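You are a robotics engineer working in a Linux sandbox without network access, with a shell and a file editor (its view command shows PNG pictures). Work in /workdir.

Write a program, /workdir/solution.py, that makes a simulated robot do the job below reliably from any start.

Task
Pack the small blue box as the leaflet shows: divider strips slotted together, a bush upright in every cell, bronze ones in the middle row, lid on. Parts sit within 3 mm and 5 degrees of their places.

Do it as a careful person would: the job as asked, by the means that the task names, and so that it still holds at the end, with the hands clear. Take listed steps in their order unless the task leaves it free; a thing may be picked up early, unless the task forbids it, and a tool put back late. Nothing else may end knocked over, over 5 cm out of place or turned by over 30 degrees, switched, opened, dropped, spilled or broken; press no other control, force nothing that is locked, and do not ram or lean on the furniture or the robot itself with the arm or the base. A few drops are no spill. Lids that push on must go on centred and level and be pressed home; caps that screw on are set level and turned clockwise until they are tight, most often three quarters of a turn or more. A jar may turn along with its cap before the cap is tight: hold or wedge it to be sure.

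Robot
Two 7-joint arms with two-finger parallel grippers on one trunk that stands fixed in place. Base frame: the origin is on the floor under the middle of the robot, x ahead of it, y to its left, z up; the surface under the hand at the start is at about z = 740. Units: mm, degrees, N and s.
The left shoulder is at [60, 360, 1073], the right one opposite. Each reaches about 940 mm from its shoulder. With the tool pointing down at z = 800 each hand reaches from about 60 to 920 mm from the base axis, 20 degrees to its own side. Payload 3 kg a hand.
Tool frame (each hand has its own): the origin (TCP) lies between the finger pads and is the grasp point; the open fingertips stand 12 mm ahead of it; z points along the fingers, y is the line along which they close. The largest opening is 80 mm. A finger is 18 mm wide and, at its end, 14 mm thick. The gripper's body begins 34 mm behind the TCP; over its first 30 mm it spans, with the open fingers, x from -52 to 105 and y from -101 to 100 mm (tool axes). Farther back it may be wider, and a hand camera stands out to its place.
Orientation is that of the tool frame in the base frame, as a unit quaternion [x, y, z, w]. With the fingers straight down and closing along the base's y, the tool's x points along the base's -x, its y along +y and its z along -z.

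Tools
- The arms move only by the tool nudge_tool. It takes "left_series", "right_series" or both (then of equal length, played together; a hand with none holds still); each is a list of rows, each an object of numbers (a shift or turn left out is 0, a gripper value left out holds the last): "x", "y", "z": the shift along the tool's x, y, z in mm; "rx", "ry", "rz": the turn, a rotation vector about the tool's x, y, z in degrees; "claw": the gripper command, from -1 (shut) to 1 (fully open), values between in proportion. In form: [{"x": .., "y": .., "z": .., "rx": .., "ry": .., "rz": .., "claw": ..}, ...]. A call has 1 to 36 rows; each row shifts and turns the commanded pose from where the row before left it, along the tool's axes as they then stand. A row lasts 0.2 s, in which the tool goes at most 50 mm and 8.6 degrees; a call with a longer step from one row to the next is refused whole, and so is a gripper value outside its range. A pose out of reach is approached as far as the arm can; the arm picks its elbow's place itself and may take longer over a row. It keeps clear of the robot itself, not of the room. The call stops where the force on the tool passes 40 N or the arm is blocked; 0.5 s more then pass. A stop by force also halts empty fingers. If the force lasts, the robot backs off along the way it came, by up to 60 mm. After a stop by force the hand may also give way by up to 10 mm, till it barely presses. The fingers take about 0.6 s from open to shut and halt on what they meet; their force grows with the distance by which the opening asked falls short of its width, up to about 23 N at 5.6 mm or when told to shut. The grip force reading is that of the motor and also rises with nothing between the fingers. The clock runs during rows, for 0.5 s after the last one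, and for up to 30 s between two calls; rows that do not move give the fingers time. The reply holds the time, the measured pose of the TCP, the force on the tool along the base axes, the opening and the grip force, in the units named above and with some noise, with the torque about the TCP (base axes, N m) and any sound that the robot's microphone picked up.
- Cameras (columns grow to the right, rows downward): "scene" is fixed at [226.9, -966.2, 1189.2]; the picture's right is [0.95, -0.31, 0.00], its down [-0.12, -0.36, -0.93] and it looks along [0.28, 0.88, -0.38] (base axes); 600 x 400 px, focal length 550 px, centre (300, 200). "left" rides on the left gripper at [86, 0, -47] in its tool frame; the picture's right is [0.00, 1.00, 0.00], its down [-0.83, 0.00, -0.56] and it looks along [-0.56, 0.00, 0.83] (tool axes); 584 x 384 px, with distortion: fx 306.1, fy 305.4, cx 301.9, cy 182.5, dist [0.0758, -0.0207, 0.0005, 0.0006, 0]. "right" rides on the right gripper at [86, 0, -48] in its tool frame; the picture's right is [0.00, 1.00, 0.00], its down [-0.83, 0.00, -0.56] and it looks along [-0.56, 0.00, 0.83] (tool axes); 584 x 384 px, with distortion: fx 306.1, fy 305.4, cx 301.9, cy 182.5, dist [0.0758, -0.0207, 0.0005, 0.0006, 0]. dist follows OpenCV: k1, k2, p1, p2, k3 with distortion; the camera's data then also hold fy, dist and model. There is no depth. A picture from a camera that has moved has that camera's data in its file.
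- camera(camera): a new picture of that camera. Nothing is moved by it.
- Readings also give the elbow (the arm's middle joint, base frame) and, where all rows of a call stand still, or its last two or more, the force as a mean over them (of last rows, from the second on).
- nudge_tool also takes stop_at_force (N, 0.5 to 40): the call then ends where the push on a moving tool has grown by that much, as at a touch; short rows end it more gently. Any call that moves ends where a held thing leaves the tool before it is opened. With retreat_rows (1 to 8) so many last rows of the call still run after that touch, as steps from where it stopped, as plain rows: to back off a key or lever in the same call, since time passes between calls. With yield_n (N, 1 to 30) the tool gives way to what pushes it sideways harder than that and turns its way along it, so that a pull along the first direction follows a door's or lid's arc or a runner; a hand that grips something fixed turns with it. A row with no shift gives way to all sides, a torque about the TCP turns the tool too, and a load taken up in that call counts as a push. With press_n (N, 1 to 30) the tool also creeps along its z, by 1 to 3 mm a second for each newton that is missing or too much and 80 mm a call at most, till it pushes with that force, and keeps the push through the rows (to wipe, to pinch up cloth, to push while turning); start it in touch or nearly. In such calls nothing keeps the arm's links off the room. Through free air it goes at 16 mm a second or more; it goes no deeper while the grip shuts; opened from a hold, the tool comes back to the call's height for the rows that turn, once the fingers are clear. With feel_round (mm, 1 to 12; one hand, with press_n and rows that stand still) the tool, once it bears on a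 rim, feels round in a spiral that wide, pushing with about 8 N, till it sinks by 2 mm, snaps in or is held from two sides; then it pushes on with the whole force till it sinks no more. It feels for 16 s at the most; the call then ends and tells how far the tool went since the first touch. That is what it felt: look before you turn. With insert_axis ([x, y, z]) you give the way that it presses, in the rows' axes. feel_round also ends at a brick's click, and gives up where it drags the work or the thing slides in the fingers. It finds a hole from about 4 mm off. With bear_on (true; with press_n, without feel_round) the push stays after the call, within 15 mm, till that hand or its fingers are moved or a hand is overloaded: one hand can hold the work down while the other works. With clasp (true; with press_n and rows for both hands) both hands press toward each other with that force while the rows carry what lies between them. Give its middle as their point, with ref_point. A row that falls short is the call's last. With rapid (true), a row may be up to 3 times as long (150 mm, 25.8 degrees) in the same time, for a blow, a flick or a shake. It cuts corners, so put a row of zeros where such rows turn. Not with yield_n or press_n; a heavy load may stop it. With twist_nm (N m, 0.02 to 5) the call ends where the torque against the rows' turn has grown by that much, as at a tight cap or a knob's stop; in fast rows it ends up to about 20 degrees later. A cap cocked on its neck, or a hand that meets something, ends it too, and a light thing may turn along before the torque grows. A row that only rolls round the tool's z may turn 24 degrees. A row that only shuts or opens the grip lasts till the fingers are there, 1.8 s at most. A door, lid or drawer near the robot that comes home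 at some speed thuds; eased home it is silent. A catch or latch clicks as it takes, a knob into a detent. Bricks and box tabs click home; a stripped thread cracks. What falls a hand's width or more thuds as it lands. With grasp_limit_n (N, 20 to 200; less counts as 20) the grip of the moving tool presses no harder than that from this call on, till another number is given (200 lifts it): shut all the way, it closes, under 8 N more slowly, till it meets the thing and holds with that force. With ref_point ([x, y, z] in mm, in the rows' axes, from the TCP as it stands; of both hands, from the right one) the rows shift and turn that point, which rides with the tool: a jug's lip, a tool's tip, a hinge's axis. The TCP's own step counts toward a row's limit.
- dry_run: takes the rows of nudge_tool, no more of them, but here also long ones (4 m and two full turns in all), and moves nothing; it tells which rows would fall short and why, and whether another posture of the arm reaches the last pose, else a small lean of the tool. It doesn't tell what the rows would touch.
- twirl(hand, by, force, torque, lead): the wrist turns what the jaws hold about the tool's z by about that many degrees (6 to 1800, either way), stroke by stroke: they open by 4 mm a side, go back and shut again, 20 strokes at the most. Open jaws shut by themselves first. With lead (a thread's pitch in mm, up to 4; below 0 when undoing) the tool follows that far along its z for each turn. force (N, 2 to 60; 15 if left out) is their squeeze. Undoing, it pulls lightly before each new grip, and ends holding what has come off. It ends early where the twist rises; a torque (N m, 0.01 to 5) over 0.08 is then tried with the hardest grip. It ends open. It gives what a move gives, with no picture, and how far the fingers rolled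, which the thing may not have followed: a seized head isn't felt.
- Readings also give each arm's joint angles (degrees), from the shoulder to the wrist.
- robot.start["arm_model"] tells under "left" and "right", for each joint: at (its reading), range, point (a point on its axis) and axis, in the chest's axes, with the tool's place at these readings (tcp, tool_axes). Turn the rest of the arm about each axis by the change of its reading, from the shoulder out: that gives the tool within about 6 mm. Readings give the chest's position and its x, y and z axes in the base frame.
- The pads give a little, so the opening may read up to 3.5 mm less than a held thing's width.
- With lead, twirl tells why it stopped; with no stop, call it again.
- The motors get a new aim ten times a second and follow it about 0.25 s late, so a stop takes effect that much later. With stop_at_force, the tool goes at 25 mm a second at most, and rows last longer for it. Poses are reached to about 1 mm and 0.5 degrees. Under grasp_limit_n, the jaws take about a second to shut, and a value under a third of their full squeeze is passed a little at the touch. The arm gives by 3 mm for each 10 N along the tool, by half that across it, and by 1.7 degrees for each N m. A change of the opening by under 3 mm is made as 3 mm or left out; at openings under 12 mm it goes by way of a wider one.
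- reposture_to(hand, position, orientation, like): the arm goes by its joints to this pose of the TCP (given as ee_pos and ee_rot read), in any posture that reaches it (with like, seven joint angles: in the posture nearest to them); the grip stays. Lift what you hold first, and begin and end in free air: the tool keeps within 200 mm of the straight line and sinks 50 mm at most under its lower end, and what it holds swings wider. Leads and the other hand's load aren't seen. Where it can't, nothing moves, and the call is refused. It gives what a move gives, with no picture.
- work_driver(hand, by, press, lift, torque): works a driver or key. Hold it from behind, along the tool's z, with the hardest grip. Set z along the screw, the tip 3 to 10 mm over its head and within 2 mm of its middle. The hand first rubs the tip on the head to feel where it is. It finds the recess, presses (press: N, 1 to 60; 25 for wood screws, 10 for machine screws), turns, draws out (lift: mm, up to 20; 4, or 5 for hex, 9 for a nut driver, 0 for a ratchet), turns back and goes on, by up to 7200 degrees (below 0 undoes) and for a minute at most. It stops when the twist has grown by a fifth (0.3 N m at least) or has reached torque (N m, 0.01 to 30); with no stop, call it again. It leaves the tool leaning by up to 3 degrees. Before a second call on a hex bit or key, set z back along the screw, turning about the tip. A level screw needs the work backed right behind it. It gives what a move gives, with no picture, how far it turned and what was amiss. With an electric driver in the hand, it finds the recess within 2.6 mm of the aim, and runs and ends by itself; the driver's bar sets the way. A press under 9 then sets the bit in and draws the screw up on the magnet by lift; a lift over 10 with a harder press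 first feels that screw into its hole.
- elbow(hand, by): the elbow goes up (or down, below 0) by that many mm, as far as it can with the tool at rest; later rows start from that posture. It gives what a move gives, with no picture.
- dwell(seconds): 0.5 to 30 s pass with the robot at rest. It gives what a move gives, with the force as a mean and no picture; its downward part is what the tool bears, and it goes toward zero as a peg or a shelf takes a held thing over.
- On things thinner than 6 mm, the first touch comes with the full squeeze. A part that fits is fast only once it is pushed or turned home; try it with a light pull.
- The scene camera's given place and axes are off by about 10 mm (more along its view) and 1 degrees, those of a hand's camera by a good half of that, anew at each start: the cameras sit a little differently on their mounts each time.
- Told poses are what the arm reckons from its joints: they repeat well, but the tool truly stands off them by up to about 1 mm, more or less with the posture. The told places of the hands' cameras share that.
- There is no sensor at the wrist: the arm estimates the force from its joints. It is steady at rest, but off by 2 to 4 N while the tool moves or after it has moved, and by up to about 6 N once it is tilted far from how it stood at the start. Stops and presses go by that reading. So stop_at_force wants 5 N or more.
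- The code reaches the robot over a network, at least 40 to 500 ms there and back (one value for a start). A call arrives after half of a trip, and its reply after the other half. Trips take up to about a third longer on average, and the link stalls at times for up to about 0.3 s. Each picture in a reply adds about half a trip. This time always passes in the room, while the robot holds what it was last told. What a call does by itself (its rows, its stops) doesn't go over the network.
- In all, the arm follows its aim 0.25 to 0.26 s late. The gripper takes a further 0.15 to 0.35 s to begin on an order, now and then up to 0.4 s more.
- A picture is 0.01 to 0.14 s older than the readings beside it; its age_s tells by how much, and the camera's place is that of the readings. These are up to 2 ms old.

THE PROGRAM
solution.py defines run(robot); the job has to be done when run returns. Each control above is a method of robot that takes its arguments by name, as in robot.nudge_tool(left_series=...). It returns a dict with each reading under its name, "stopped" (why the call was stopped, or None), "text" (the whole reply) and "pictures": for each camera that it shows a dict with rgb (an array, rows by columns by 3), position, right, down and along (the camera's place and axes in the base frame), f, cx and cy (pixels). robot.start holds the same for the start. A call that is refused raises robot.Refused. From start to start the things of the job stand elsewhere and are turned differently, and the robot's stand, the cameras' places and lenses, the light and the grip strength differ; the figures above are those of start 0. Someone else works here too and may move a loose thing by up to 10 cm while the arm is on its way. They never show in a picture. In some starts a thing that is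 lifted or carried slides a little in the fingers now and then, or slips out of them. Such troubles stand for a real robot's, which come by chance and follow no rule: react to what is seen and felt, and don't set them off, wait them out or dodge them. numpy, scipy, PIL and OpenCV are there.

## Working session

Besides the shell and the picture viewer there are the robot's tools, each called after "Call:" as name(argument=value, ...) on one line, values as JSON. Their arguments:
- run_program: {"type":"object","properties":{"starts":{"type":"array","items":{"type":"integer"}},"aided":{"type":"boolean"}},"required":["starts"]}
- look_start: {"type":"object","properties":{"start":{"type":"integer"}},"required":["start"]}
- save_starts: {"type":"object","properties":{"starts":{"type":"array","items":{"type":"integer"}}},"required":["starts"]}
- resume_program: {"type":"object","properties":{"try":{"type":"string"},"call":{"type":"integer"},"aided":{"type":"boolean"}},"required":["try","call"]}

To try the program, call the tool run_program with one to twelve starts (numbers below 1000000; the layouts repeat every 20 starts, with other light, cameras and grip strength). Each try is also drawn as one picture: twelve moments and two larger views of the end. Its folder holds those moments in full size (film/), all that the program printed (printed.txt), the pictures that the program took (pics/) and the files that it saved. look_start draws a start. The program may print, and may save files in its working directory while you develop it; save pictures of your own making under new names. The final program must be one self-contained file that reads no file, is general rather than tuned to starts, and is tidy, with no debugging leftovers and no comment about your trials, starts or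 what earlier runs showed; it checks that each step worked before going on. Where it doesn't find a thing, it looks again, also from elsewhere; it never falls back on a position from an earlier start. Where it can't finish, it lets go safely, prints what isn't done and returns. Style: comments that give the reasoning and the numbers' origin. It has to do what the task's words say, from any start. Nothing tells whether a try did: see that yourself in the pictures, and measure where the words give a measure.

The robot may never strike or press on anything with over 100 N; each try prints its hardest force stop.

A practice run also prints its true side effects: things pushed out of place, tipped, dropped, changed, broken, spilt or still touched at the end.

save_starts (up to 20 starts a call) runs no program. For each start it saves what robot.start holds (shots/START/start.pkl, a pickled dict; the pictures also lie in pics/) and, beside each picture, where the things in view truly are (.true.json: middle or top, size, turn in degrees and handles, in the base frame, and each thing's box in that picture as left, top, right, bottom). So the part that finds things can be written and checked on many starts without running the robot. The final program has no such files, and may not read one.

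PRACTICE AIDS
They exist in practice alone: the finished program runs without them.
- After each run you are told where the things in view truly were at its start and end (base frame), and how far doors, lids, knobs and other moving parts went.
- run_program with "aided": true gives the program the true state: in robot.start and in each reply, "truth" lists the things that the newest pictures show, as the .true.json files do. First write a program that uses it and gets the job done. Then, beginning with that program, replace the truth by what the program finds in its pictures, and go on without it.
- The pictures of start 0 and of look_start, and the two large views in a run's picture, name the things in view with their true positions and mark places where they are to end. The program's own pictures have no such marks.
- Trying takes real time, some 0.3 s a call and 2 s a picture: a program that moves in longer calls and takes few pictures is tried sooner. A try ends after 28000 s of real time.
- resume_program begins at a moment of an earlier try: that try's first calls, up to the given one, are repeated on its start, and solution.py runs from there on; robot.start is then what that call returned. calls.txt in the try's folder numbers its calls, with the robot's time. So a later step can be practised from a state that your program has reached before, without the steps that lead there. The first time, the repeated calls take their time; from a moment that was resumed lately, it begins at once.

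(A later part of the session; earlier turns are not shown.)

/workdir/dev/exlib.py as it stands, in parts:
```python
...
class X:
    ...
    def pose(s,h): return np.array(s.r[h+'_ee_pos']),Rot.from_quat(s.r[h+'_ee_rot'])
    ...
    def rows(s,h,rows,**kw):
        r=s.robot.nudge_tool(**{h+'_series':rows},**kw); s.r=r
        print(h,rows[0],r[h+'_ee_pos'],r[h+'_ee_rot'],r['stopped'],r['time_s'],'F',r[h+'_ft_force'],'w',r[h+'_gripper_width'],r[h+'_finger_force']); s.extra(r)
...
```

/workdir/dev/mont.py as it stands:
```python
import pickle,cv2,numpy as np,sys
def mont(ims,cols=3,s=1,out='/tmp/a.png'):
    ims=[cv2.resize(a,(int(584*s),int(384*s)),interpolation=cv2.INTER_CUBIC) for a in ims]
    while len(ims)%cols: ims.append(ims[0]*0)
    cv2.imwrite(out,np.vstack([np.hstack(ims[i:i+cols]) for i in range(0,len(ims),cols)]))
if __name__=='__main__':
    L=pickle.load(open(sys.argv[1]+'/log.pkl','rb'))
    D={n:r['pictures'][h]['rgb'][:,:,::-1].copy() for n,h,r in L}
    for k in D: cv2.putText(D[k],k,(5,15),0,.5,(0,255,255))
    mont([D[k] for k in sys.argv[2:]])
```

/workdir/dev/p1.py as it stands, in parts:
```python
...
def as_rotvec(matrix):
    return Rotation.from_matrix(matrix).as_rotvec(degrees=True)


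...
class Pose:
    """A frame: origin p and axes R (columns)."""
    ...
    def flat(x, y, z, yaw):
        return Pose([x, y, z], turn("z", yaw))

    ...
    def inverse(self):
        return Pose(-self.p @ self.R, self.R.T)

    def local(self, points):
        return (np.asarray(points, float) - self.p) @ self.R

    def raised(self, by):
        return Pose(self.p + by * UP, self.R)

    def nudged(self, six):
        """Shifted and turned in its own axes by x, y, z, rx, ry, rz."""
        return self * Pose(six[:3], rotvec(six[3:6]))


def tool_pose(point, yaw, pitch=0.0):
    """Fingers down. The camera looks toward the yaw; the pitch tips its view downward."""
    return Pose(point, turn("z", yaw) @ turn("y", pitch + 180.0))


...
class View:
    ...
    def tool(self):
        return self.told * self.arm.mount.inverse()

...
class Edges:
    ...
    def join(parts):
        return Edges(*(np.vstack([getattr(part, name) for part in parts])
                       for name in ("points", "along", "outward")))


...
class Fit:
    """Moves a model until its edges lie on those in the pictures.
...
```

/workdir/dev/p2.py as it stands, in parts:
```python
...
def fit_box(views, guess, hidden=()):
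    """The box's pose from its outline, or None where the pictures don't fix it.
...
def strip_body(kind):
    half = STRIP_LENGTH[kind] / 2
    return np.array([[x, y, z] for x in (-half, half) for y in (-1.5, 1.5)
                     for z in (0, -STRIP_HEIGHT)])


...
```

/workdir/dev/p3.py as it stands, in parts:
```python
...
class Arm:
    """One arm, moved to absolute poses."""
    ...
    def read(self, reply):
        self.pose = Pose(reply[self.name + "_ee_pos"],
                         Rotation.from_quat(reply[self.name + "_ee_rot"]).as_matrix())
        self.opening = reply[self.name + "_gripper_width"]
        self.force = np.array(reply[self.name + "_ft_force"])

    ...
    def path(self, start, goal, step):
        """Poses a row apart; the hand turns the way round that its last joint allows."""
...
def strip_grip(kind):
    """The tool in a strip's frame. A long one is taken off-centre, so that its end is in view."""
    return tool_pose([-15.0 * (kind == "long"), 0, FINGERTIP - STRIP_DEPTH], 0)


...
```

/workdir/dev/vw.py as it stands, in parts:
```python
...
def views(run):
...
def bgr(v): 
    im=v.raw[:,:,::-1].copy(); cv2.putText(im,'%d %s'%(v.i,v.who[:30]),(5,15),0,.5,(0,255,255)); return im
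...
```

Call:
run_program(starts=[0,1,3,7,10,11,12,13], aided=true)

```text
start 0: the program ran to its end; ended at 611 s after 309 calls; force stops 0; side effects: none; picture: runs/010_start0/film.png
truly, at the start (base frame, mm): small transit box middle [541.0, 18.0, 763.0], turned -89.0 degrees; long divider strip middle [440.0, 223.0, 762.0], turned -67.0 degrees; long divider strip middle [467.0, 235.0, 762.0], turned -67.0 degrees; short divider strip middle [357.0, 189.0, 762.0], turned -67.0 degrees; short divider strip middle [384.0, 200.0, 762.0], turned -67.0 degrees; short divider strip middle [412.0, 212.0, 762.0], turned -67.0 degrees; steel bush middle [526.0, -200.0, 760.0], turned -59.0 degrees; steel bush middle [417.0, -381.0, 760.0], turned 4.0 degrees; steel bush middle [413.0, -194.0, 760.0], turned -78.0 degrees; steel bush middle [366.0, -302.0, 760.0], turned 67.0 degrees; bronze bush middle [648.0, -426.0, 760.0], turned -71.0 degrees; bronze bush middle [646.0, -488.0, 760.0], turned 110.0 degrees; bronze bush middle [504.0, -449.0, 760.0], turned 62.0 degrees; bronze bush middle [612.0, -186.0, 760.0], turned -92.0 degrees; steel bush middle [687.0, -236.0, 760.0], turned 94.0 degrees; steel bush middle [684.0, -170.0, 760.0], turned 7.0 degrees
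truly, at the end (base frame, mm): small transit box middle [542.0, 14.0, 763.0], turned -89.0 degrees; long divider strip middle [564.0, 15.0, 760.0], turned -89.0 degrees; long divider strip middle [521.0, 14.0, 760.0], turned -89.0 degrees; short divider strip middle [543.0, 14.0, 760.0], turned 1.0 degrees; short divider strip middle [543.0, -30.0, 760.0], turned 1.0 degrees; short divider strip middle [542.0, 58.0, 760.0], turned 1.0 degrees; steel bush middle [524.0, -225.0, 760.0], turned -64.0 degrees; steel bush middle [417.0, -381.0, 760.0], turned 4.0 degrees; steel bush middle [601.0, -258.0, 758.0], turned -51.0 degrees; steel bush middle [594.0, -344.0, 758.0], turned -134.0 degrees; bronze bush middle [542.0, 81.0, 764.0], turned -23.0 degrees; bronze bush middle [543.0, 35.0, 764.0], turned 152.0 degrees; bronze bush middle [543.0, -7.0, 764.0], turned 110.0 degrees; bronze bush middle [543.0, -51.0, 764.0], turned 11.0 degrees; steel bush middle [497.0, -48.0, 786.0], turned 114.0 degrees; steel bush middle [504.0, -4.0, 788.0], turned -13.0 degrees
Setback: the right arm was stopped on its way
t 611.1 real 723 looks 88

start 1: the program ran to its end; ended at 445 s after 217 calls; force stops 0; side effects: none; picture: runs/010_start1/film.png
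truly, at the start (base frame, mm): small transit box middle [507.0, -63.0, 763.0], turned 24.0 degrees; long divider strip middle [545.0, 249.0, 762.0], turned -87.0 degrees; long divider strip middle [575.0, 250.0, 762.0], turned -87.0 degrees; short divider strip middle [456.0, 244.0, 762.0], turned -87.0 degrees; short divider strip middle [485.0, 246.0, 762.0], turned -87.0 degrees; short divider strip middle [515.0, 247.0, 762.0], turned -87.0 degrees; steel bush middle [505.0, -412.0, 760.0], turned 83.0 degrees; steel bush middle [546.0, -265.0, 760.0], turned -11.0 degrees; steel bush middle [485.0, -349.0, 760.0], turned 126.0 degrees; steel bush middle [642.0, -268.0, 760.0], turned 131.0 degrees; bronze bush middle [626.0, -466.0, 760.0], turned 44.0 degrees; bronze bush middle [719.0, -349.0, 760.0], turned -97.0 degrees; bronze bush middle [703.0, -23.0, 760.0], turned -63.0 degrees; bronze bush middle [663.0, -360.0, 760.0], turned -8.0 degrees; steel bush middle [487.0, -508.0, 760.0], turned 17.0 degrees; steel bush middle [741.0, -290.0, 760.0], turned -63.0 degrees
truly, at the end (base frame, mm): small transit box middle [505.0, -69.0, 763.0], turned 24.0 degrees; long divider strip middle [514.0, -88.0, 760.0], turned -156.0 degrees; long divider strip middle [496.0, -49.0, 760.0], turned -156.0 degrees; short divider strip middle [504.0, -69.0, 760.0], turned -66.0 degrees; short divider strip middle [464.0, -87.0, 760.0], turned -66.0 degrees; short divider strip middle [544.0, -50.0, 760.0], turned -66.0 degrees; steel bush middle [505.0, -412.0, 760.0], turned 83.0 degrees; steel bush middle [546.0, -265.0, 760.0], turned -11.0 degrees; steel bush middle [533.0, -304.0, 760.0], turned 159.0 degrees; steel bush middle [642.0, -268.0, 760.0],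 turned 131.0 degrees; bronze bush middle [424.0, -54.0, 764.0], turned -80.0 degrees; bronze bush middle [627.0, -348.0, 760.0], turned -124.0 degrees; bronze bush middle [445.0, -96.0, 764.0], turned -124.0 degrees; bronze bush middle [672.0, -360.0, 760.0], turned -10.0 degrees; steel bush middle [498.0, -64.0, 796.0], turned 129.0 degrees; steel bush middle [583.0, -77.0, 786.0], turned -45.0 degrees
t 445.3 real 518 looks 60

start 3: the program ran to its end; ended at 604 s after 334 calls; force stops 0; side effects: none; picture: runs/010_start3/film.png
truly, at the start (base frame, mm): small transit box middle [790.0, -103.0, 763.0], turned -86.0 degrees; long divider strip middle [624.0, 178.0, 762.0], turned -88.0 degrees; long divider strip middle [654.0, 179.0, 762.0], turned -88.0 degrees; short divider strip middle [534.0, 175.0, 762.0], turned -88.0 degrees; short divider strip middle [564.0, 176.0, 762.0], turned -88.0 degrees; short divider strip middle [594.0, 177.0, 762.0], turned -88.0 degrees; steel bush middle [666.0, -105.0, 760.0], turned 161.0 degrees; steel bush middle [538.0, -571.0, 760.0], turned 12.0 degrees; steel bush middle [566.0, -11.0, 760.0], turned 49.0 degrees; steel bush middle [842.0, -420.0, 760.0], turned 34.0 degrees; bronze bush middle [690.0, -265.0, 760.0], turned 139.0 degrees; bronze bush middle [700.0, -411.0, 760.0], turned 2.0 degrees; bronze bush middle [543.0, -261.0, 760.0], turned -139.0 degrees; bronze bush middle [617.0, -201.0, 760.0], turned 174.0 degrees; steel bush middle [538.0, -343.0, 760.0], turned -179.0 degrees; steel bush middle [759.0, -520.0, 760.0], turned -57.0 degrees
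truly, at the end (base frame, mm): small transit box middle [688.0, -40.0, 763.0], turned -86.0 degrees; long divider strip middle [711.0, -38.0, 760.0], turned -86.0 degrees; long divider strip middle [667.0, -42.0, 760.0], turned -86.0 degrees; short divider strip middle [688.0, -40.0, 760.0], turned -176.0 degrees; short divider strip middle [692.0, -84.0, 760.0], turned -176.0 degrees; short divider strip middle [685.0, 4.0, 760.0], turned -176.0 degrees; steel bush middle [734.0, -59.0, 764.0], turned -7.0 degrees; steel bush middle [645.0, -21.0, 782.0], turned 144.0 degrees; steel bush middle [737.0, -102.0, 764.0], turned 38.0 degrees; steel bush middle [722.0, -94.0, 804.0], turned 20.0 degrees; bronze bush middle [684.0, 25.0, 764.0], turned 159.0 degrees; bronze bush middle [687.0, -19.0, 764.0], turned 40.0 degrees; bronze bush middle [691.0, -63.0, 764.0], turned -126.0 degrees; bronze bush middle [693.0, -107.0, 764.0], turned -171.0 degrees; steel bush middle [645.0, -68.0, 764.0], turned -171.0 degrees; steel bush middle [548.0, -366.0, 760.0], turned -58.0 degrees
t 604.4 real 696 looks 87

start 7: the program ran to its end; ended at 444 s after 268 calls; force stops 0; side effects: db bush0 on the floor; picture: runs/010_start7/film.png
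truly, at the start (base frame, mm): small transit box middle [529.0, -17.0, 763.0], turned 7.0 degrees; long divider strip middle [537.0, 231.0, 762.0], turned -129.0 degrees; long divider strip middle [561.0, 213.0, 762.0], turned -129.0 degrees; short divider strip middle [467.0, 288.0, 762.0], turned -129.0 degrees; short divider strip middle [491.0, 269.0, 762.0], turned -129.0 degrees; short divider strip middle [514.0, 250.0, 762.0], turned -129.0 degrees; steel bush middle [451.0, -415.0, 760.0], turned -2.0 degrees; steel bush middle [695.0, -238.0, 760.0], turned -93.0 degrees; steel bush middle [787.0, -353.0, 760.0], turned 153.0 degrees; steel bush middle [604.0, -240.0, 760.0], turned -3.0 degrees; bronze bush middle [581.0, -411.0, 760.0], turned 79.0 degrees; bronze bush middle [652.0, -146.0, 760.0], turned -56.0 degrees; bronze bush middle [545.0, -171.0, 760.0], turned 150.0 degrees; bronze bush middle [593.0, -474.0, 760.0], turned 12.0 degrees; steel bush middle [715.0, -49.0, 760.0], turned -2.0 degrees; steel bush middle [466.0, -152.0, 760.0], turned -167.0 degrees
truly, at the end (base frame, mm): small transit box middle [531.0, -21.0, 763.0], turned 6.0 degrees; long divider strip middle [533.0, -43.0, 760.0], turned -174.0 degrees; long divider strip middle [529.0, 1.0, 760.0], turned -174.0 degrees; short divider strip middle [531.0, -21.0, 760.0], turned 96.0 degrees; short divider strip middle [487.0, -26.0, 760.0], turned -84.0 degrees; short divider strip middle [575.0, -16.0, 760.0], turned -83.0 degrees; steel bush middle [621.0, -321.0, 760.0], turned -113.0 degrees; steel bush middle [787.0, -353.0, 760.0], turned 153.0 degrees; steel bush middle [460.0, 13.0, 786.0], turned 44.0 degrees; bronze bush middle [508.0, -23.0, 764.0], turned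 109.0 degrees; bronze bush middle [596.0, -13.0, 764.0], turned -126.0 degrees; bronze bush middle [464.0, -31.0, 764.0], turned 174.0 degrees; bronze bush middle [553.0, -18.0, 764.0], turned 63.0 degrees; steel bush middle [603.0, -285.0, 758.0], turned 16.0 degrees; steel bush middle [471.0, -71.0, 764.0], turned -172.0 degrees; steel bush middle [644.0, -366.0, 760.0], turned 48.0 degrees
t 444.4 real 570 looks 72

start 10: the program ran to its end; ended at 465 s after 279 calls; force stops 0; side effects: none; picture: runs/010_start10/film.png
truly, at the start (base frame, mm): small transit box middle [482.0, -50.0, 763.0], turned -161.0 degrees; long divider strip middle [448.0, 198.0, 762.0], turned -81.0 degrees; long divider strip middle [478.0, 203.0, 762.0], turned -81.0 degrees; short divider strip middle [359.0, 184.0, 762.0], turned -81.0 degrees; short divider strip middle [389.0, 189.0, 762.0], turned -81.0 degrees; short divider strip middle [418.0, 193.0, 762.0], turned -81.0 degrees; steel bush middle [428.0, -415.0, 760.0], turned 77.0 degrees; steel bush middle [365.0, -322.0, 760.0], turned 20.0 degrees; steel bush middle [338.0, -151.0, 760.0], turned 87.0 degrees; steel bush middle [349.0, -421.0, 760.0], turned -46.0 degrees; bronze bush middle [643.0, -160.0, 760.0], turned -26.0 degrees; bronze bush middle [635.0, -307.0, 760.0], turned 157.0 degrees; bronze bush middle [397.0, -257.0, 760.0], turned 45.0 degrees; bronze bush middle [520.0, -238.0, 760.0], turned 55.0 degrees; steel bush middle [469.0, -352.0, 760.0], turned 176.0 degrees; steel bush middle [430.0, -515.0, 760.0], turned -4.0 degrees
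truly, at the end (base frame, mm): small transit box middle [485.0, -53.0, 763.0], turned -161.0 degrees; long divider strip middle [492.0, -74.0, 760.0], turned -161.0 degrees; long divider strip middle [478.0, -33.0, 760.0], turned -161.0 degrees; short divider strip middle [485.0, -54.0, 760.0], turned -71.0 degrees; short divider strip middle [443.0, -68.0, 760.0], turned -71.0 degrees; short divider strip middle [527.0, -40.0, 760.0], turned -71.0 degrees; steel bush middle [428.0, -415.0, 760.0], turned 77.0 degrees; steel bush middle [560.0, -74.0, 764.0], turned 157.0 degrees; steel bush middle [436.0, -116.0, 764.0], turned -84.0 degrees; steel bush middle [437.0, -318.0, 758.0], turned -12.0 degrees; bronze bush middle [547.0, -33.0, 764.0], turned -4.0 degrees; bronze bush middle [505.0, -46.0, 764.0], turned -163.0 degrees; bronze bush middle [464.0, -61.0, 764.0], turned 66.0 degrees; bronze bush middle [422.0, -75.0, 764.0], turned -2.0 degrees; steel bush middle [485.0, -50.0, 804.0], turned -75.0 degrees; steel bush middle [479.0, -156.0, 758.0], turned 19.0 degrees
t 464.9 real 570 looks 75

start 11: the program ran to its end; ended at 389 s after 214 calls; force stops 0; side effects: none; picture: runs/010_start11/film.png
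truly, at the start (base frame, mm): small transit box middle [637.0, -77.0, 763.0], turned 29.0 degrees; long divider strip middle [589.0, 207.0, 762.0], turned -83.0 degrees; long divider strip middle [619.0, 210.0, 762.0], turned -83.0 degrees; short divider strip middle [500.0, 196.0, 762.0], turned -83.0 degrees; short divider strip middle [530.0, 200.0, 762.0], turned -83.0 degrees; short divider strip middle [560.0, 203.0, 762.0], turned -83.0 degrees; steel bush middle [656.0, -320.0, 760.0], turned 158.0 degrees; steel bush middle [709.0, -493.0, 760.0], turned -89.0 degrees; steel bush middle [533.0, -268.0, 760.0], turned -66.0 degrees; steel bush middle [825.0, -111.0, 760.0], turned 81.0 degrees; bronze bush middle [552.0, -369.0, 760.0], turned 7.0 degrees; bronze bush middle [710.0, -236.0, 760.0], turned -110.0 degrees; bronze bush middle [638.0, -244.0, 760.0], turned 137.0 degrees; bronze bush middle [614.0, -410.0, 760.0], turned 126.0 degrees; steel bush middle [850.0, -332.0, 760.0], turned -129.0 degrees; steel bush middle [825.0, -477.0, 760.0], turned 56.0 degrees
truly, at the end (base frame, mm): small transit box middle [644.0, -62.0, 763.0], turned 28.0 degrees; long divider strip middle [655.0, -82.0, 760.0], turned -152.0 degrees; long divider strip middle [634.0, -42.0, 760.0], turned -152.0 degrees; short divider strip middle [644.0, -62.0, 760.0], turned -62.0 degrees; short divider strip middle [605.0, -83.0, 760.0], turned -62.0 degrees; short divider strip middle [683.0, -41.0, 760.0], turned -62.0 degrees; steel bush middle [624.0, -72.0, 782.0], turned 161.0 degrees; steel bush middle [667.0, -257.0, 760.0], turned -53.0 degrees; steel bush middle [563.0, -268.0, 760.0], turned 42.0 degrees; steel bush middle [825.0, -111.0, 760.0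], turned 81.0 degrees; bronze bush middle [629.0, -25.0, 793.0], turned 169.0 degrees; bronze bush middle [710.0, -236.0, 760.0], turned -110.0 degrees; bronze bush middle [585.0, -92.0, 764.0], turned 89.0 degrees; bronze bush middle [666.0, -50.0, 782.0], turned 87.0 degrees; steel bush middle [850.0, -332.0, 760.0], turned -129.0 degrees; steel bush middle [825.0, -477.0, 760.0], turned 56.0 degrees
t 389.3 real 451 looks 60

start 12: the program ran to its end; ended at 115 s after 56 calls; force stops 0; side effects: db long0 is still touched; picture: runs/010_start12/film.png
truly, at the start (base frame, mm): small transit box middle [534.0, -17.0, 763.0], turned 72.0 degrees; long divider strip middle [460.0, 276.0, 762.0], turned -92.0 degrees; long divider strip middle [490.0, 275.0, 762.0], turned -92.0 degrees; short divider strip middle [370.0, 279.0, 762.0], turned -92.0 degrees; short divider strip middle [400.0, 278.0, 762.0], turned -92.0 degrees; short divider strip middle [430.0, 277.0, 762.0], turned -92.0 degrees; steel bush middle [560.0, -203.0, 760.0], turned -111.0 degrees; steel bush middle [506.0, -452.0, 760.0], turned 159.0 degrees; steel bush middle [610.0, -365.0, 760.0], turned 155.0 degrees; steel bush middle [434.0, -164.0, 760.0], turned 13.0 degrees; bronze bush middle [683.0, -400.0, 760.0], turned 73.0 degrees; bronze bush middle [518.0, -536.0, 760.0], turned 11.0 degrees; bronze bush middle [672.0, -81.0, 760.0], turned -66.0 degrees; bronze bush middle [410.0, -342.0, 760.0], turned 179.0 degrees; steel bush middle [354.0, -422.0, 760.0], turned 112.0 degrees; steel bush middle [525.0, -344.0, 760.0], turned -74.0 degrees
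truly, at the end (base frame, mm): small transit box middle [534.0, -19.0, 763.0], turned 72.0 degrees; long divider strip middle [556.0, -26.0, 786.0], turned -108.0 degrees; long divider strip middle [490.0, 275.0, 762.0], turned -92.0 degrees; short divider strip middle [370.0, 279.0, 762.0], turned -92.0 degrees; short divider strip middle [400.0, 278.0, 762.0], turned -92.0 degrees; short divider strip middle [430.0, 277.0, 762.0], turned -92.0 degrees; steel bush middle [560.0, -203.0, 760.0], turned -111.0 degrees; steel bush middle [506.0, -452.0, 760.0], turned 159.0 degrees; steel bush middle [610.0, -365.0, 760.0], turned 155.0 degrees; steel bush middle [434.0, -164.0, 760.0], turned 13.0 degrees; bronze bush middle [683.0, -400.0, 760.0], turned 73.0 degrees; bronze bush middle [518.0, -536.0, 760.0], turned 11.0 degrees; bronze bush middle [672.0, -81.0, 760.0], turned -66.0 degrees; bronze bush middle [410.0, -342.0, 760.0], turned 179.0 degrees; steel bush middle [354.0, -422.0, 760.0], turned 112.0 degrees; steel bush middle [525.0, -344.0, 760.0], turned -74.0 degrees
Setback: the strip didn't go in
Not finished: still holding
t 114.1 real 132 looks 24

start 13: the program ran to its end; ended at 559 s after 279 calls; force stops 0; side effects: none; picture: runs/010_start13/film.png
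truly, at the start (base frame, mm): small transit box middle [537.0, -42.0, 763.0], turned -60.0 degrees; long divider strip middle [521.0, 203.0, 762.0], turned -90.0 degrees; long divider strip middle [551.0, 204.0, 762.0], turned -90.0 degrees; short divider strip middle [431.0, 203.0, 762.0], turned -90.0 degrees; short divider strip middle [461.0, 203.0, 762.0], turned -90.0 degrees; short divider strip middle [491.0, 203.0, 762.0], turned -90.0 degrees; steel bush middle [549.0, -561.0, 760.0], turned -98.0 degrees; steel bush middle [411.0, -456.0, 760.0], turned 70.0 degrees; steel bush middle [642.0, -251.0, 760.0], turned 86.0 degrees; steel bush middle [506.0, -315.0, 760.0], turned -150.0 degrees; bronze bush middle [637.0, -337.0, 760.0], turned 152.0 degrees; bronze bush middle [581.0, -404.0, 760.0], turned -18.0 degrees; bronze bush middle [717.0, -187.0, 760.0], turned -170.0 degrees; bronze bush middle [541.0, -246.0, 760.0], turned -128.0 degrees; steel bush middle [465.0, -201.0, 760.0], turned -42.0 degrees; steel bush middle [509.0, -470.0, 760.0], turned -137.0 degrees
truly, at the end (base frame, mm): small transit box middle [539.0, -44.0, 763.0], turned -59.0 degrees; long divider strip middle [558.0, -33.0, 760.0], turned -59.0 degrees; long divider strip middle [520.0, -55.0, 760.0], turned -59.0 degrees; short divider strip middle [539.0, -44.0, 760.0], turned -149.0 degrees; short divider strip middle [561.0, -82.0, 760.0], turned -149.0 degrees; short divider strip middle [517.0, -6.0, 760.0], turned -149.0 degrees; steel bush middle [666.0, -357.0, 758.0], turned -79.0 degrees; steel bush middle [411.0, -456.0, 760.0], turned 70.0 degrees; steel bush middle [777.0, -407.0, 758.0], turned -15.0 degrees; bronze bush middle [528.0, -25.0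, 764.0], turned 13.0 degrees; bronze bush middle [506.0, 13.0, 764.0], turned 173.0 degrees; bronze bush middle [572.0, -101.0, 764.0], turned -84.0 degrees; steel bush middle [610.0, -78.0, 764.0], turned 64.0 degrees; steel bush middle [480.0, -385.0, 758.0], turned 177.0 degrees; steel bush middle [526.0, -28.0, 804.0], turned 155.0 degrees; steel bush middle [535.0, -93.0, 800.0], turned 82.0 degrees
t 559.0 real 659 looks 75
```

```bash
cd /workdir; tail -22 runs/010_start12/log.txt | sed -e 's/ q \[[^]]*\]//' | cut -c1-170; for s in 1 10; do tail -7 runs/010_start$s/log.txt | cut -c1-200; done; cat > /tmp/q.py <<'E'
exec(open('dev/vw.py').read())
ims=[]
for r in (0,1,3,7,10,11,13):
    V=views('010_start%d'%r); D=[v for v in V if 'drop_views' in v.who]
    b=D[0].truth[0]; B=Pose.flat(b['centre'][0],b['centre'][1],740,b['yaw'])
    T={tuple(t['centre']):t for v in D[:4] for t in v.truth if 'bush' in t['name'] and t['centre'][2]>765}
    print(r,[v.i for v in D],[(B.local(t['centre']).round().tolist(),t['tilt']) for t in T.values()])
    ims.append(bgr(D[1]))
V=views('010_start12'); ims+=[bgr(V[-2]),bgr(V[-1])]
mont(ims,cols=3,s=.8)
E
python /tmp/q.py
```

```text
  80.2 STOCK [('s', 434, -163, 0.14), ('s', 560, -202, 0.11), ('s', 505, -451, 0.09), ('s', 353, -421, 0.05), ('b', 672, -80, 0.45), ('s', 680, -197, 0.1), ('b', 682, -39
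  93.0   L travel<pick_strip<set_strip 16 [461.  289.4 890.9] w 13.7 F [ 1.3 -0.1 -0.8] 
  93.0 LOOK 20 left pick_strip<set_strip<persist
  93.0     centre_rack P[430.3 275.9 740. ] r[-92.   0.   0.]
  93.0     fit_strip P[459.4 264.8 778.1] r[-91.9   0.    0. ] x [-0.6  0.1] share 0.93 n 252
  95.5   L pick_strip<set_strip<persist 4 [459.8 289.6 798.9] w 13.7 F [-0.4  0.4  1.2] 
  98.6   L lower<pick_strip<set_strip 11 [459.8 290.2 771. ] w 13.7 F [-0.5 -0.6  0.8] 
 100.0   L grip<pick_strip<set_strip 1 [459.7 290.2 771. ] w 2.6 F [-0.3 -1.4  1.1] 
 102.1   L lift<pick_strip<set_strip 5 [459.2 290.4 820.4] w 2.6 F [ 0.5  1.7 -1.2] 
 106.0   L travel<set_strip<persist 11 [559.9  -9.9 853.6] w 2.6 F [-0.8 -0.2 -0.6] 
 106.0 LOOK 21 left set_strip<persist<_exp
 106.0     fit_box P[534.  -17.8 740.1] r[72.1  0.   0. ] x [534.  -17.8 740.1  72.1] share 0.98 n 215
 108.9   L set_strip<persist<_exp 2 [560.3 -10.5 817.9] w 2.6 F [-1.   1.4 -0.7] 
 108.9 LOOK 22 left set_strip<persist<_exp
 108.9     held_strip P[-14.   -0.9  -8.1] r[ 180.    -0.2 -180. ] x [-0.  -0.9  0.1  0.2  0. ] share 0.91 n 138
 108.9     fit_box P[533.9 -17.8 740.1] r[72.1  0.   0. ] x [533.9 -17.8 740.1  72.1] share 0.96 n 434
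 111.0   L set_strip<persist<_exp 2 [560.5 -11.2 813.9] w 2.6 F [0.2 0.5 0.1] 
 114.1   L lower<set_strip<persist 17 [560.3 -12.2 792.8] w 2.6 F [-0.3 -0.9  1.1] STOP
 114.1      >> stopped in row 10 (left hand): the force on the tool changed by as much as was asked; the commanded pose now lies on the row's line, as far along as the to
 114.1 !!! Setback the strip didn't go in
 114.1 LOOK 23 left persist<_exp<run
 114.1 !!! GiveUp still holding
 432.1   R _exp<run<run 0 [599.9 -99.8 900.5] w 80.0 F [-2.2  1.4 -1.5] q [ -8  26  36 116 -22  44  40] 
 432.1      >> right hand out of reach, approached as far as the arm can: row 1
 434.4   R _exp<run<run 0 [600.3 -99.6 900.8] w 80.0 F [-1.7  2.2 -1. ] q [-41  70  83 111 -73  76  66] 
 437.5   R travel<_exp<run 11 [ 380.7 -451.5  900.5] w 80.0 F [-1.   1.5 -0.7] q [-125   74   98  160  -77   78   35] 
 438.9   R travel<_exp<run 2 [ 381.5 -450.8  900.6] w 80.0 F [-1.5  0.6 -2. ] q [-125   74   98  160  -77   78   35] 
 441.1   R travel<_exp<run 7 [ 600.5 -399.3  949.9] w 80.0 F [-1.2  1.3 -1.8] q [-81  69  92 122 -70  81  39] 
 445.3   R _exp<run<run 0 [ 579.7 -480.1  999.9] w 80.0 F [ 0.4  1.6 -1.5] q [-16   2   2 127   0  51 -13] 
 452.3   R travel<_exp<run 23 [600.  -99.8 899.8] w 79.8 F [ 0.7  0.1 -2.1] q [-88 -68  98 111  72  75 -15] 
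 454.6   R _exp<run<run 0 [600.3 -99.9 900.3] w 79.8 F [ 0.7 -0.6 -1.3] q [-133  -23  158  116   12   43   17] 
 454.6      >> right hand out of reach, approached as far as the arm can: row 1
 456.7   R _exp<run<run 0 [600.  -99.6 900.2] w 79.8 F [ 1.7  0.6 -1.3] q [-88 -65 100 111  70  73 -14] 
 459.5   R travel<_exp<run 11 [ 379.2 -450.4  900.8] w 79.8 F [ 1.  -0.2 -0.9] q [-82 -58  79 162  69  63 -62] 
 461.4   R travel<_exp<run 7 [ 599.4 -399.7  949.4] w 79.8 F [ 0.   1.8 -2. ] q [-107  -57   92  123   62   71  -44] 
 464.9   R _exp<run<run 0 [ 580.1 -479.9  999.7] w 79.8 F [ 1.5  0.4 -1. ] q [-22   2  10 127   0  51 -13] 
0 [73, 74, 75, 76, 79, 80, 81, 82, 84, 85, 86, 87] [([61.0, -46.0, 46.0], 57), ([17.0, -38.0, 48.0], 50)]
1 [46, 47, 48, 49, 51, 52, 53, 54, 56, 57, 58, 59] [([-4.0, 7.0, 56.0], 0), ([68.0, -39.0, 46.0], 57)]
3 [73, 74, 75, 76, 78, 79, 80, 81, 83, 84, 85, 86] [([-22.0, -42.0, 42.0], 52), ([56.0, 30.0, 64.0], 0)]
7 [58, 59, 60, 61, 63, 64, 65, 66, 68, 69, 70, 71] [([-67.0, 41.0, 46.0], 120)]
10 [61, 62, 63, 64, 66, 67, 68, 69, 71, 72, 73, 74] [([-1.0, -3.0, 64.0], 0)]
11 [46, 47, 48, 49, 51, 52, 53, 54, 56, 57, 58, 59] [([-22.0, 1.0, 42.0], 53), ([4.0, 40.0, 53.0], 97), ([25.0, 0.0, 42.0], 51)]
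13 [61, 62, 63, 64, 66, 67, 68, 69, 71, 72, 73, 74] []
```

View /tmp/a.png

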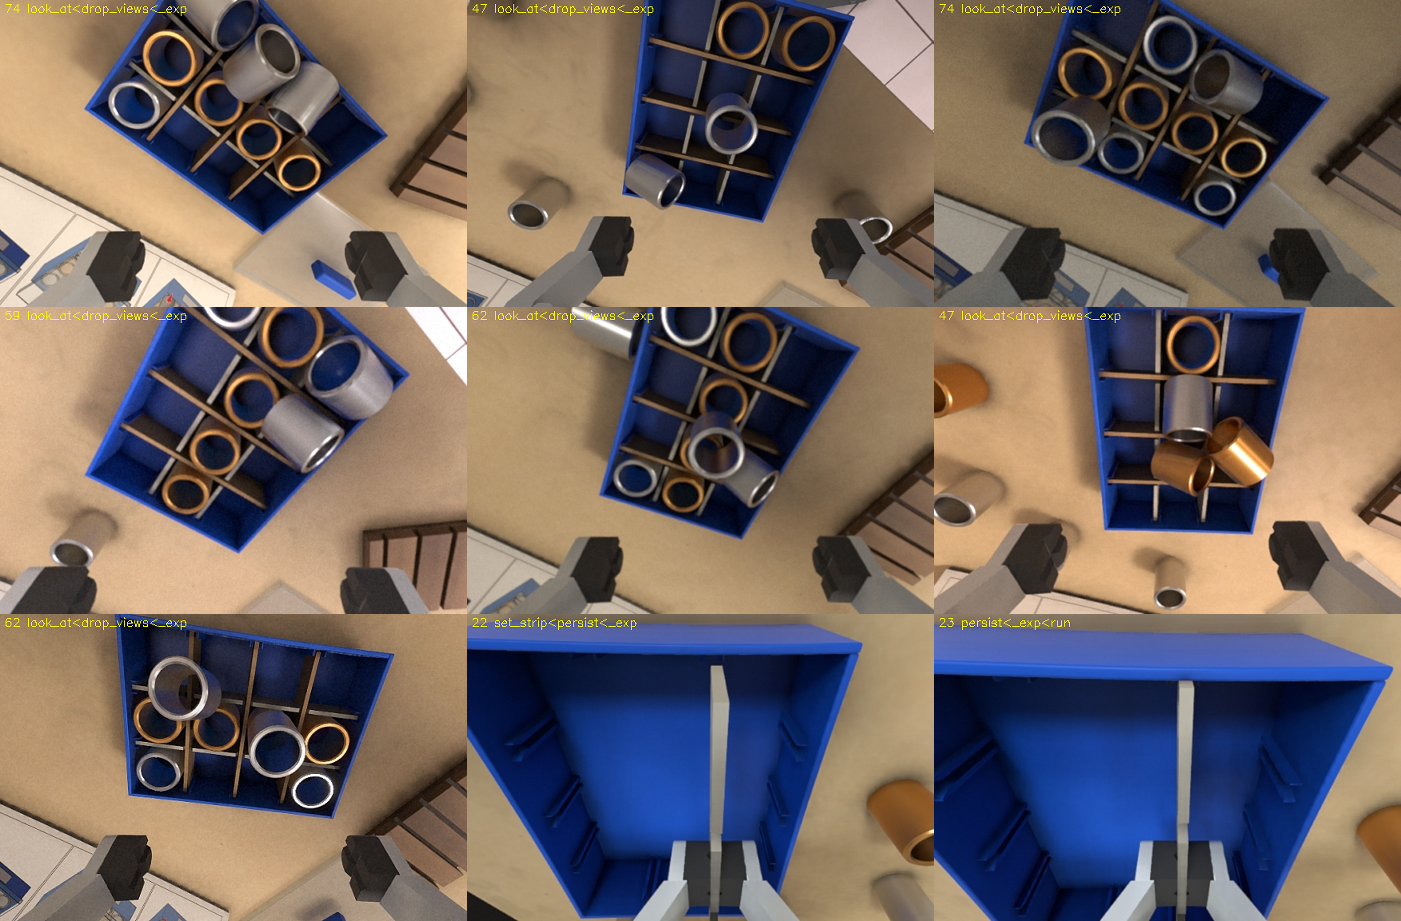

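```bash
cd /workdir; cat > dev/t17.py <<'E'
exec(open('dev/vw.py').read())
import re,glob
num=lambda s:[float(x) for x in re.findall(r'-?\d+\.?\d*',s)]
for d in sys.argv[1:]:
    L=open(f'runs/{d}/log.txt').read().split('\n'); V=views(d); out=[]
    for k,l in enumerate(L):
        if 'held_strip' in l:
            i=int(L[k-1].split('LOOK')[1].split()[0]) if 'LOOK' in L[k-1] else None
            if i is None or i+1>=len(V) or not V[i+1].who.startswith('set_strip'): continue
            P=num(l.split('P[')[1].split('x [')[0]) if 'P[' in l else None
            b0=num(L[k+1].split('P[')[1].split('x [')[0]) if 'P[' in L[k+1] else None
            nx=next(m for m in L[k+2:] if 'fit_box' in m)
            if b0 is None or 'P[' not in nx: continue
            b1=num(nx.split('P[')[1].split('x [')[0])
            dd=V[i].tool.R.T@np.array([b1[0]-b0[0],b1[1]-b0[1],0])
            out.append('h%s d(%.1f %.1f %.1f)'%('(%.1f %.1f)'%(P[0],P[1]) if P else '-',dd[0],dd[1],b1[3]-b0[3]))
    print(d[:3],d[9:],' '.join(out))
E
python dev/t17.py $(ls runs | grep "^008\|^010")
```

```text
008 0 h(-14.1 -0.6) d(-0.9 0.4 0.0) h(-13.9 -0.5) d(-0.6 0.3 0.1) h(0.9 -0.5) d(0.1 -0.3 0.0) h(0.9 -0.6) d(-0.3 -0.4 0.0) h(0.9 -0.6) d(-0.1 -0.2 0.1)
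008 1 h(-14.1 -0.4) d(-1.8 0.3 -0.2) h(-14.0 -0.3) d(-1.0 0.6 -0.2) h(1.8 -0.6) d(-1.4 -0.5 0.0) h(1.6 -0.6) d(-1.7 -0.3 0.5) h(1.9 -0.6) d(-2.0 -0.2 0.2)
008 10 h(-13.7 -1.0) d(-0.9 2.0 -0.1) h(-14.0 -0.2) d(-0.4 1.4 -0.1) h(0.8 0.1) d(-0.5 -0.3 0.1) h(0.6 0.1) d(-0.6 0.1 0.1) h(0.8 0.2) d(-0.4 -0.3 0.0)
008 4 h(-15.3 -0.1) d(-0.8 0.6 0.3) h(-15.3 0.1) d(-0.9 0.4 0.1) h(-0.3 0.2) d(1.1 0.0 -0.2) h(0.1 0.2) d(1.0 0.3 0.2) h(-1.0 0.3) d(0.5 -0.3 -0.2)
008 5 h(-13.9 0.2) d(-1.7 0.1 -0.2) h(-14.2 -0.1) d(-1.3 -0.2 -0.2) h(0.0 -0.1) d(-0.0 -0.5 0.1) h(0.4 -0.3) d(-0.0 0.1 0.0) h(0.3 -0.3) d(-0.1 0.2 0.0)
008 6 h(-14.5 -0.0) d(-1.1 1.3 0.1) h(-14.4 0.5) d(-0.3 0.5 0.1) h(-0.1 0.7) d(-0.4 -0.9 0.1) h(-0.5 0.4) d(-0.8 -0.3 0.0) h(-1.4 0.4) d(-0.8 -0.5 0.1)
008 7 h(-15.9 -1.1) d(0.4 -0.3 0.0) h(-16.5 -1.1) d(0.0 -0.2 0.1) h(-0.9 -1.1) d(-0.9 0.3 -0.1) h(2.1 -0.9) d(-1.8 -0.0 0.2) h- d(-0.1 0.1 0.0)
008 9 h(-15.6 0.5) d(-0.1 0.2 0.1) h(-15.1 0.4) d(-0.4 -1.3 -0.2) h- d(-0.1 0.4 0.2) h(-1.0 0.0) d(0.1 -0.1 0.1) h(-0.4 -0.0) d(0.0 0.5 0.1)
010 0 h(-14.1 -0.4) d(-0.8 1.0 0.1) h(-13.6 -0.3) d(-1.6 -0.1 0.0) h(0.6 -0.0) d(-0.1 -0.7 -0.1) h(0.4 -0.1) d(0.0 -1.0 0.0) h(0.8 -0.3) d(-0.2 -0.6 -0.1)
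010 1 h(-14.3 -0.5) d(-3.4 0.2 -0.2) h(-14.4 -0.4) d(-1.9 -0.1 0.2) h(0.9 -0.7) d(-1.9 -0.1 0.0) h(1.4 -0.7) d(-1.4 -0.2 0.4) h(1.9 -0.9) d(-1.4 0.7 -0.1)
010 10 h(-14.5 -0.8) d(-0.4 2.0 -0.2) h(-13.5 0.0) d(-0.0 1.0 -0.1) h(1.2 0.1) d(-0.3 -0.0 0.0) h(0.9 -0.1) d(-0.7 -0.2 0.2) h(0.5 -0.1) d(-0.5 0.2 0.1)
010 11 h(-15.9 0.3) d(-1.5 -0.5 -0.2) h(-15.2 0.1) d(-0.7 -0.3 0.0) h(0.1 0.0) d(-0.8 0.0 0.0) h(0.1 -0.0) d(-1.2 0.0 0.2) h(1.2 -0.1) d(-1.4 0.7 -0.4)
010 12 
010 13 h(-15.7 0.9) d(-1.3 0.3 -0.1) h(-15.4 0.9) d(-1.3 -0.1 0.2) h- d(-0.1 -0.2 0.0) h- d(0.2 0.0 0.2) h- d(0.2 -0.3 0.1)
010 3 h(-16.3 0.6) d(0.4 0.6 0.2) h(-15.7 0.6) d(0.1 0.2 0.0) h(-0.1 0.8) d(0.8 -1.1 0.0) h(-0.6 0.7) d(0.7 -0.9 0.0) h(-0.2 0.7) d(0.0 -0.5 -0.1)
010 7 h(-17.3 -0.9) d(-0.2 -0.2 0.2) h(-15.6 -0.9) d(0.1 -0.1 0.0) h(-0.5 -0.8) d(-1.5 0.0 -0.2) h(1.4 -0.7) d(-1.3 0.6 0.0) h(0.9 -0.7) d(-1.0 -0.2 -0.2)
```

```bash
cd /workdir; cat dev/p1.py dev/p2.py dev/p3.py > solution.py; cat >> solution.py <<'E'
np.set_printoptions(precision=2, suppress=True, linewidth=200)
def run(robot):
    f = open("log.txt", "w")
    arm = Arm(robot, "left"); cmd = [arm.pose]
    def mv(goal, step=45., tag="", **o):
        poses = [cmd[0]] + arm.path(cmd[0], goal, step) + [goal]; rows = []
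        for a, b in zip(poses, poses[1:]):
            s = a.inverse() * b; rows.append(dict(zip(("x", "y", "z", "rx", "ry", "rz"), map(float, [*s.p, *as_rotvec(s.R)]))))
        r = robot.nudge_tool(left_series=rows, **o); arm.read(r); cmd[0] = goal
        print(tag.ljust(6), arm.pose.p - goal.p, as_rotvec(arm.pose.R @ goal.R.T), file=f)
    for x, y, yaw in ((560, -10, 72), (480, 250, -20), (680, 0, 0), (520, -60, -100)):
        T = tool_pose([x, y, 950], yaw)
        mv(T, tag="trav"); 
        mv(T.raised(-35), tag="-35"); mv(T.raised(-39), tag="-4")
        for k in range(1, 5): mv(T.raised(-39 - 11 * k), 3., tag="low", stop_at_force=8)
        arm.read(robot.dwell(seconds=2)); print("dwell ", arm.pose.p - cmd[0].p, file=f)
        mv(cmd[0].nudged([0, 0.7, 0, 0, 0, 0]), tag="y+.7"); mv(cmd[0].raised(-8), 3., tag="low")
        mv(T, 15., tag="up")
E
```

```text
(no output)
```

Call:
run_program(starts=[12], aided=true)

```text
start 12: the program ran to its end; ended at 91 s after 44 calls; force stops 0; side effects: none; picture: runs/011_start12/film.png
truly, at the start (base frame, mm): small transit box middle [534.0, -17.0, 763.0], turned 72.0 degrees; long divider strip middle [460.0, 276.0, 762.0], turned -92.0 degrees; long divider strip middle [490.0, 275.0, 762.0], turned -92.0 degrees; short divider strip middle [370.0, 279.0, 762.0], turned -92.0 degrees; short divider strip middle [400.0, 278.0, 762.0], turned -92.0 degrees; short divider strip middle [430.0, 277.0, 762.0], turned -92.0 degrees; steel bush middle [560.0, -203.0, 760.0], turned -111.0 degrees; steel bush middle [506.0, -452.0, 760.0], turned 159.0 degrees; steel bush middle [610.0, -365.0, 760.0], turned 155.0 degrees; steel bush middle [434.0, -164.0, 760.0], turned 13.0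 degrees; bronze bush middle [683.0, -400.0, 760.0], turned 73.0 degrees; bronze bush middle [518.0, -536.0, 760.0], turned 11.0 degrees; bronze bush middle [672.0, -81.0, 760.0], turned -66.0 degrees; bronze bush middle [410.0, -342.0, 760.0], turned 179.0 degrees; steel bush middle [354.0, -422.0, 760.0], turned 112.0 degrees; steel bush middle [525.0, -344.0, 760.0], turned -74.0 degrees
truly, at the end (base frame, mm): small transit box middle [534.0, -17.0, 763.0], turned 72.0 degrees; long divider strip middle [460.0, 276.0, 762.0], turned -92.0 degrees; long divider strip middle [490.0, 275.0, 762.0], turned -92.0 degrees; short divider strip middle [370.0, 279.0, 762.0], turned -92.0 degrees; short divider strip middle [400.0, 278.0, 762.0], turned -92.0 degrees; short divider strip middle [430.0, 277.0, 762.0], turned -92.0 degrees; steel bush middle [560.0, -203.0, 760.0], turned -111.0 degrees; steel bush middle [506.0, -452.0, 760.0], turned 159.0 degrees; steel bush middle [610.0, -365.0, 760.0], turned 155.0 degrees; steel bush middle [434.0, -164.0, 760.0], turned 13.0 degrees; bronze bush middle [683.0, -400.0, 760.0], turned 73.0 degrees; bronze bush middle [518.0, -536.0, 760.0], turned 11.0 degrees; bronze bush middle [672.0, -81.0, 760.0], turned -66.0 degrees; bronze bush middle [410.0, -342.0, 760.0], turned 179.0 degrees; steel bush middle [354.0, -422.0, 760.0], turned 112.0 degrees; steel bush middle [525.0, -344.0, 760.0], turned -74.0 degrees
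```

```bash
cd /workdir; cat runs/011_start12/log.txt
```

```text
trav   [-0.1 -0.4  0.4] [0.21 0.29 0.18]
-35    [-0.1 -0.4  0.4] [0.21 0.29 0.02]
-4     [-0.1 -0.2  0.5] [0.21 0.29 0.02]
low    [ 0.  -0.2 -0.1] [0.21 0.29 0.02]
low    [-0.1  0.   0.1] [0.21 0.29 0.02]
low    [-0.2  0.  -0.1] [0.21 0.29 0.02]
low    [-0.1 -0.2 -0.6] [0.21 0.29 0.02]
dwell  [-0.1 -0.1 -0.5]
y+.7   [-0.43 -0.52 -0.5 ] [0.21 0.29 0.02]
low    [-0.53  0.28 -0.3 ] [0.21 0.29 0.02]
up     [-0.3  0.1 -0.9] [0.03 0.16 0.02]
trav   [ 0.2  0.3 -0.5] [-0.02 -0.11 -0.04]
-35    [-0.2  0.1 -0.7] [-0.02 -0.11 -0.04]
-4     [-0.1  0.1 -0.7] [-0.02 -0.11 -0.04]
low    [ 0.1  0.5 -0.5] [-0.02 -0.11 -0.04]
low    [ 0.5  0.2 -1.1] [-0.02 -0.11 -0.04]
low    [-0.1  0.3 -0.8] [-0.02 -0.11 -0.04]
low    [ 0.1  0.3 -1.4] [-0.02 -0.11 -0.04]
dwell  [ 0.1  0.3 -1.3]
y+.7   [-0.14  0.54 -1.4 ] [-0.02 -0.11 -0.04]
low    [ 0.26  0.64 -1.6 ] [-0.02 -0.11 -0.04]
up     [-0.1  0.3 -1.1] [-0.02 -0.11 -0.04]
trav   [-1.3 -0.4 -1.7] [ 0.23  0.23 -0.11]
-35    [-0.3  0.  -1.9] [ 0.23  0.23 -0.11]
-4     [ 0.  -0.  -1.9] [ 0.11  0.11 -0.11]
low    [ 0.3  0.1 -1.5] [ 0.23  0.11 -0.11]
low    [ 0.1 -0.1 -2.3] [ 0.23  0.11 -0.11]
low    [ 0.   0.1 -2.4] [ 0.23  0.11 -0.11]
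low    [-0.2  0.2 -2.3] [ 0.23  0.11 -0.11]
dwell  [-0.2  0.2 -2.1]
y+.7   [-0.2 -0.5 -2.1] [ 0.11  0.11 -0.11]
low    [-0.3  0.2 -2.8] [ 0.23  0.11 -0.11]
up     [-0.4  0.2 -2.2] [ 0.11  0.11 -0.11]
trav   [-0.5  0.  -2.7] [ 0.22 -0.26  0.02]
-35    [-0.7 -0.4 -2.8] [-0.16  0.01 -0.23]
-4     [-0.8 -0.4 -1.9] [-0.16  0.01 -0.23]
low    [-0.8 -0.3 -2.6] [-0.16  0.01 -0.23]
low    [-0.3 -0.2 -2.8] [-0.16  0.01 -0.23]
low    [-0.2 -0.3 -3. ] [-0.16  0.01 -0.23]
low    [-0.2  0.  -3.5] [-0.16  0.01 -0.23]
dwell  [-0.2  0.  -3.4]
y+.7   [-0.89  0.12 -3.4 ] [-0.16  0.01 -0.23]
low    [-0.59  0.32 -2.9 ] [-0.16  0.01 -0.23]
up     [-0.7  0.4 -3.1] [-0.16  0.01 -0.23]
```

```bash
cd /workdir; cat > /tmp/q.py <<'E'
exec(open('dev/vw.py').read())
V=views('010_start12'); a=V[-1]; b=V[-2]
hid=lambda v:[(v.tool*strip_grip('long').inverse())(strip_body('long'))]
B0=fit_box([b],Pose.flat(534,-18,740,72),hid(b)); print(B0.p,B0.yaw)
f=Fit([a],lambda x,_:Pose.flat(*x),box_edges,blue_border,[534,-18,740,72],[20,20,.3,20],(20,10,5,2.5),hid(a)); print(f.x,f.share,f.doubt)
z=lambda v,x0,y0,w,h,s:cv2.resize(np.clip((v.raw[y0:y0+h,x0:x0+w,::-1]/255.)**.6*330,0,255).astype(np.uint8),None,fx=s,fy=s,interpolation=cv2.INTER_CUBIC)
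im=np.hstack([z(a,250,50,130,130,4),z(a,40,130,130,130,4),z(b,250,30,130,130,4)])
cv2.imwrite('/tmp/a.png',im)
E
python /tmp/q.py; tail -3 runs/010_start12/calls.txt
```

```text
[533.84 -17.79 740.08] 72.11153774461692
[533.53 -19.94 739.82  71.45] 0.7865853658536586 [0.04 0.04 0.05 0.04]
54 111.0 s nudge_tool
55 114.1 s nudge_tool
56 114.6 s camera
```

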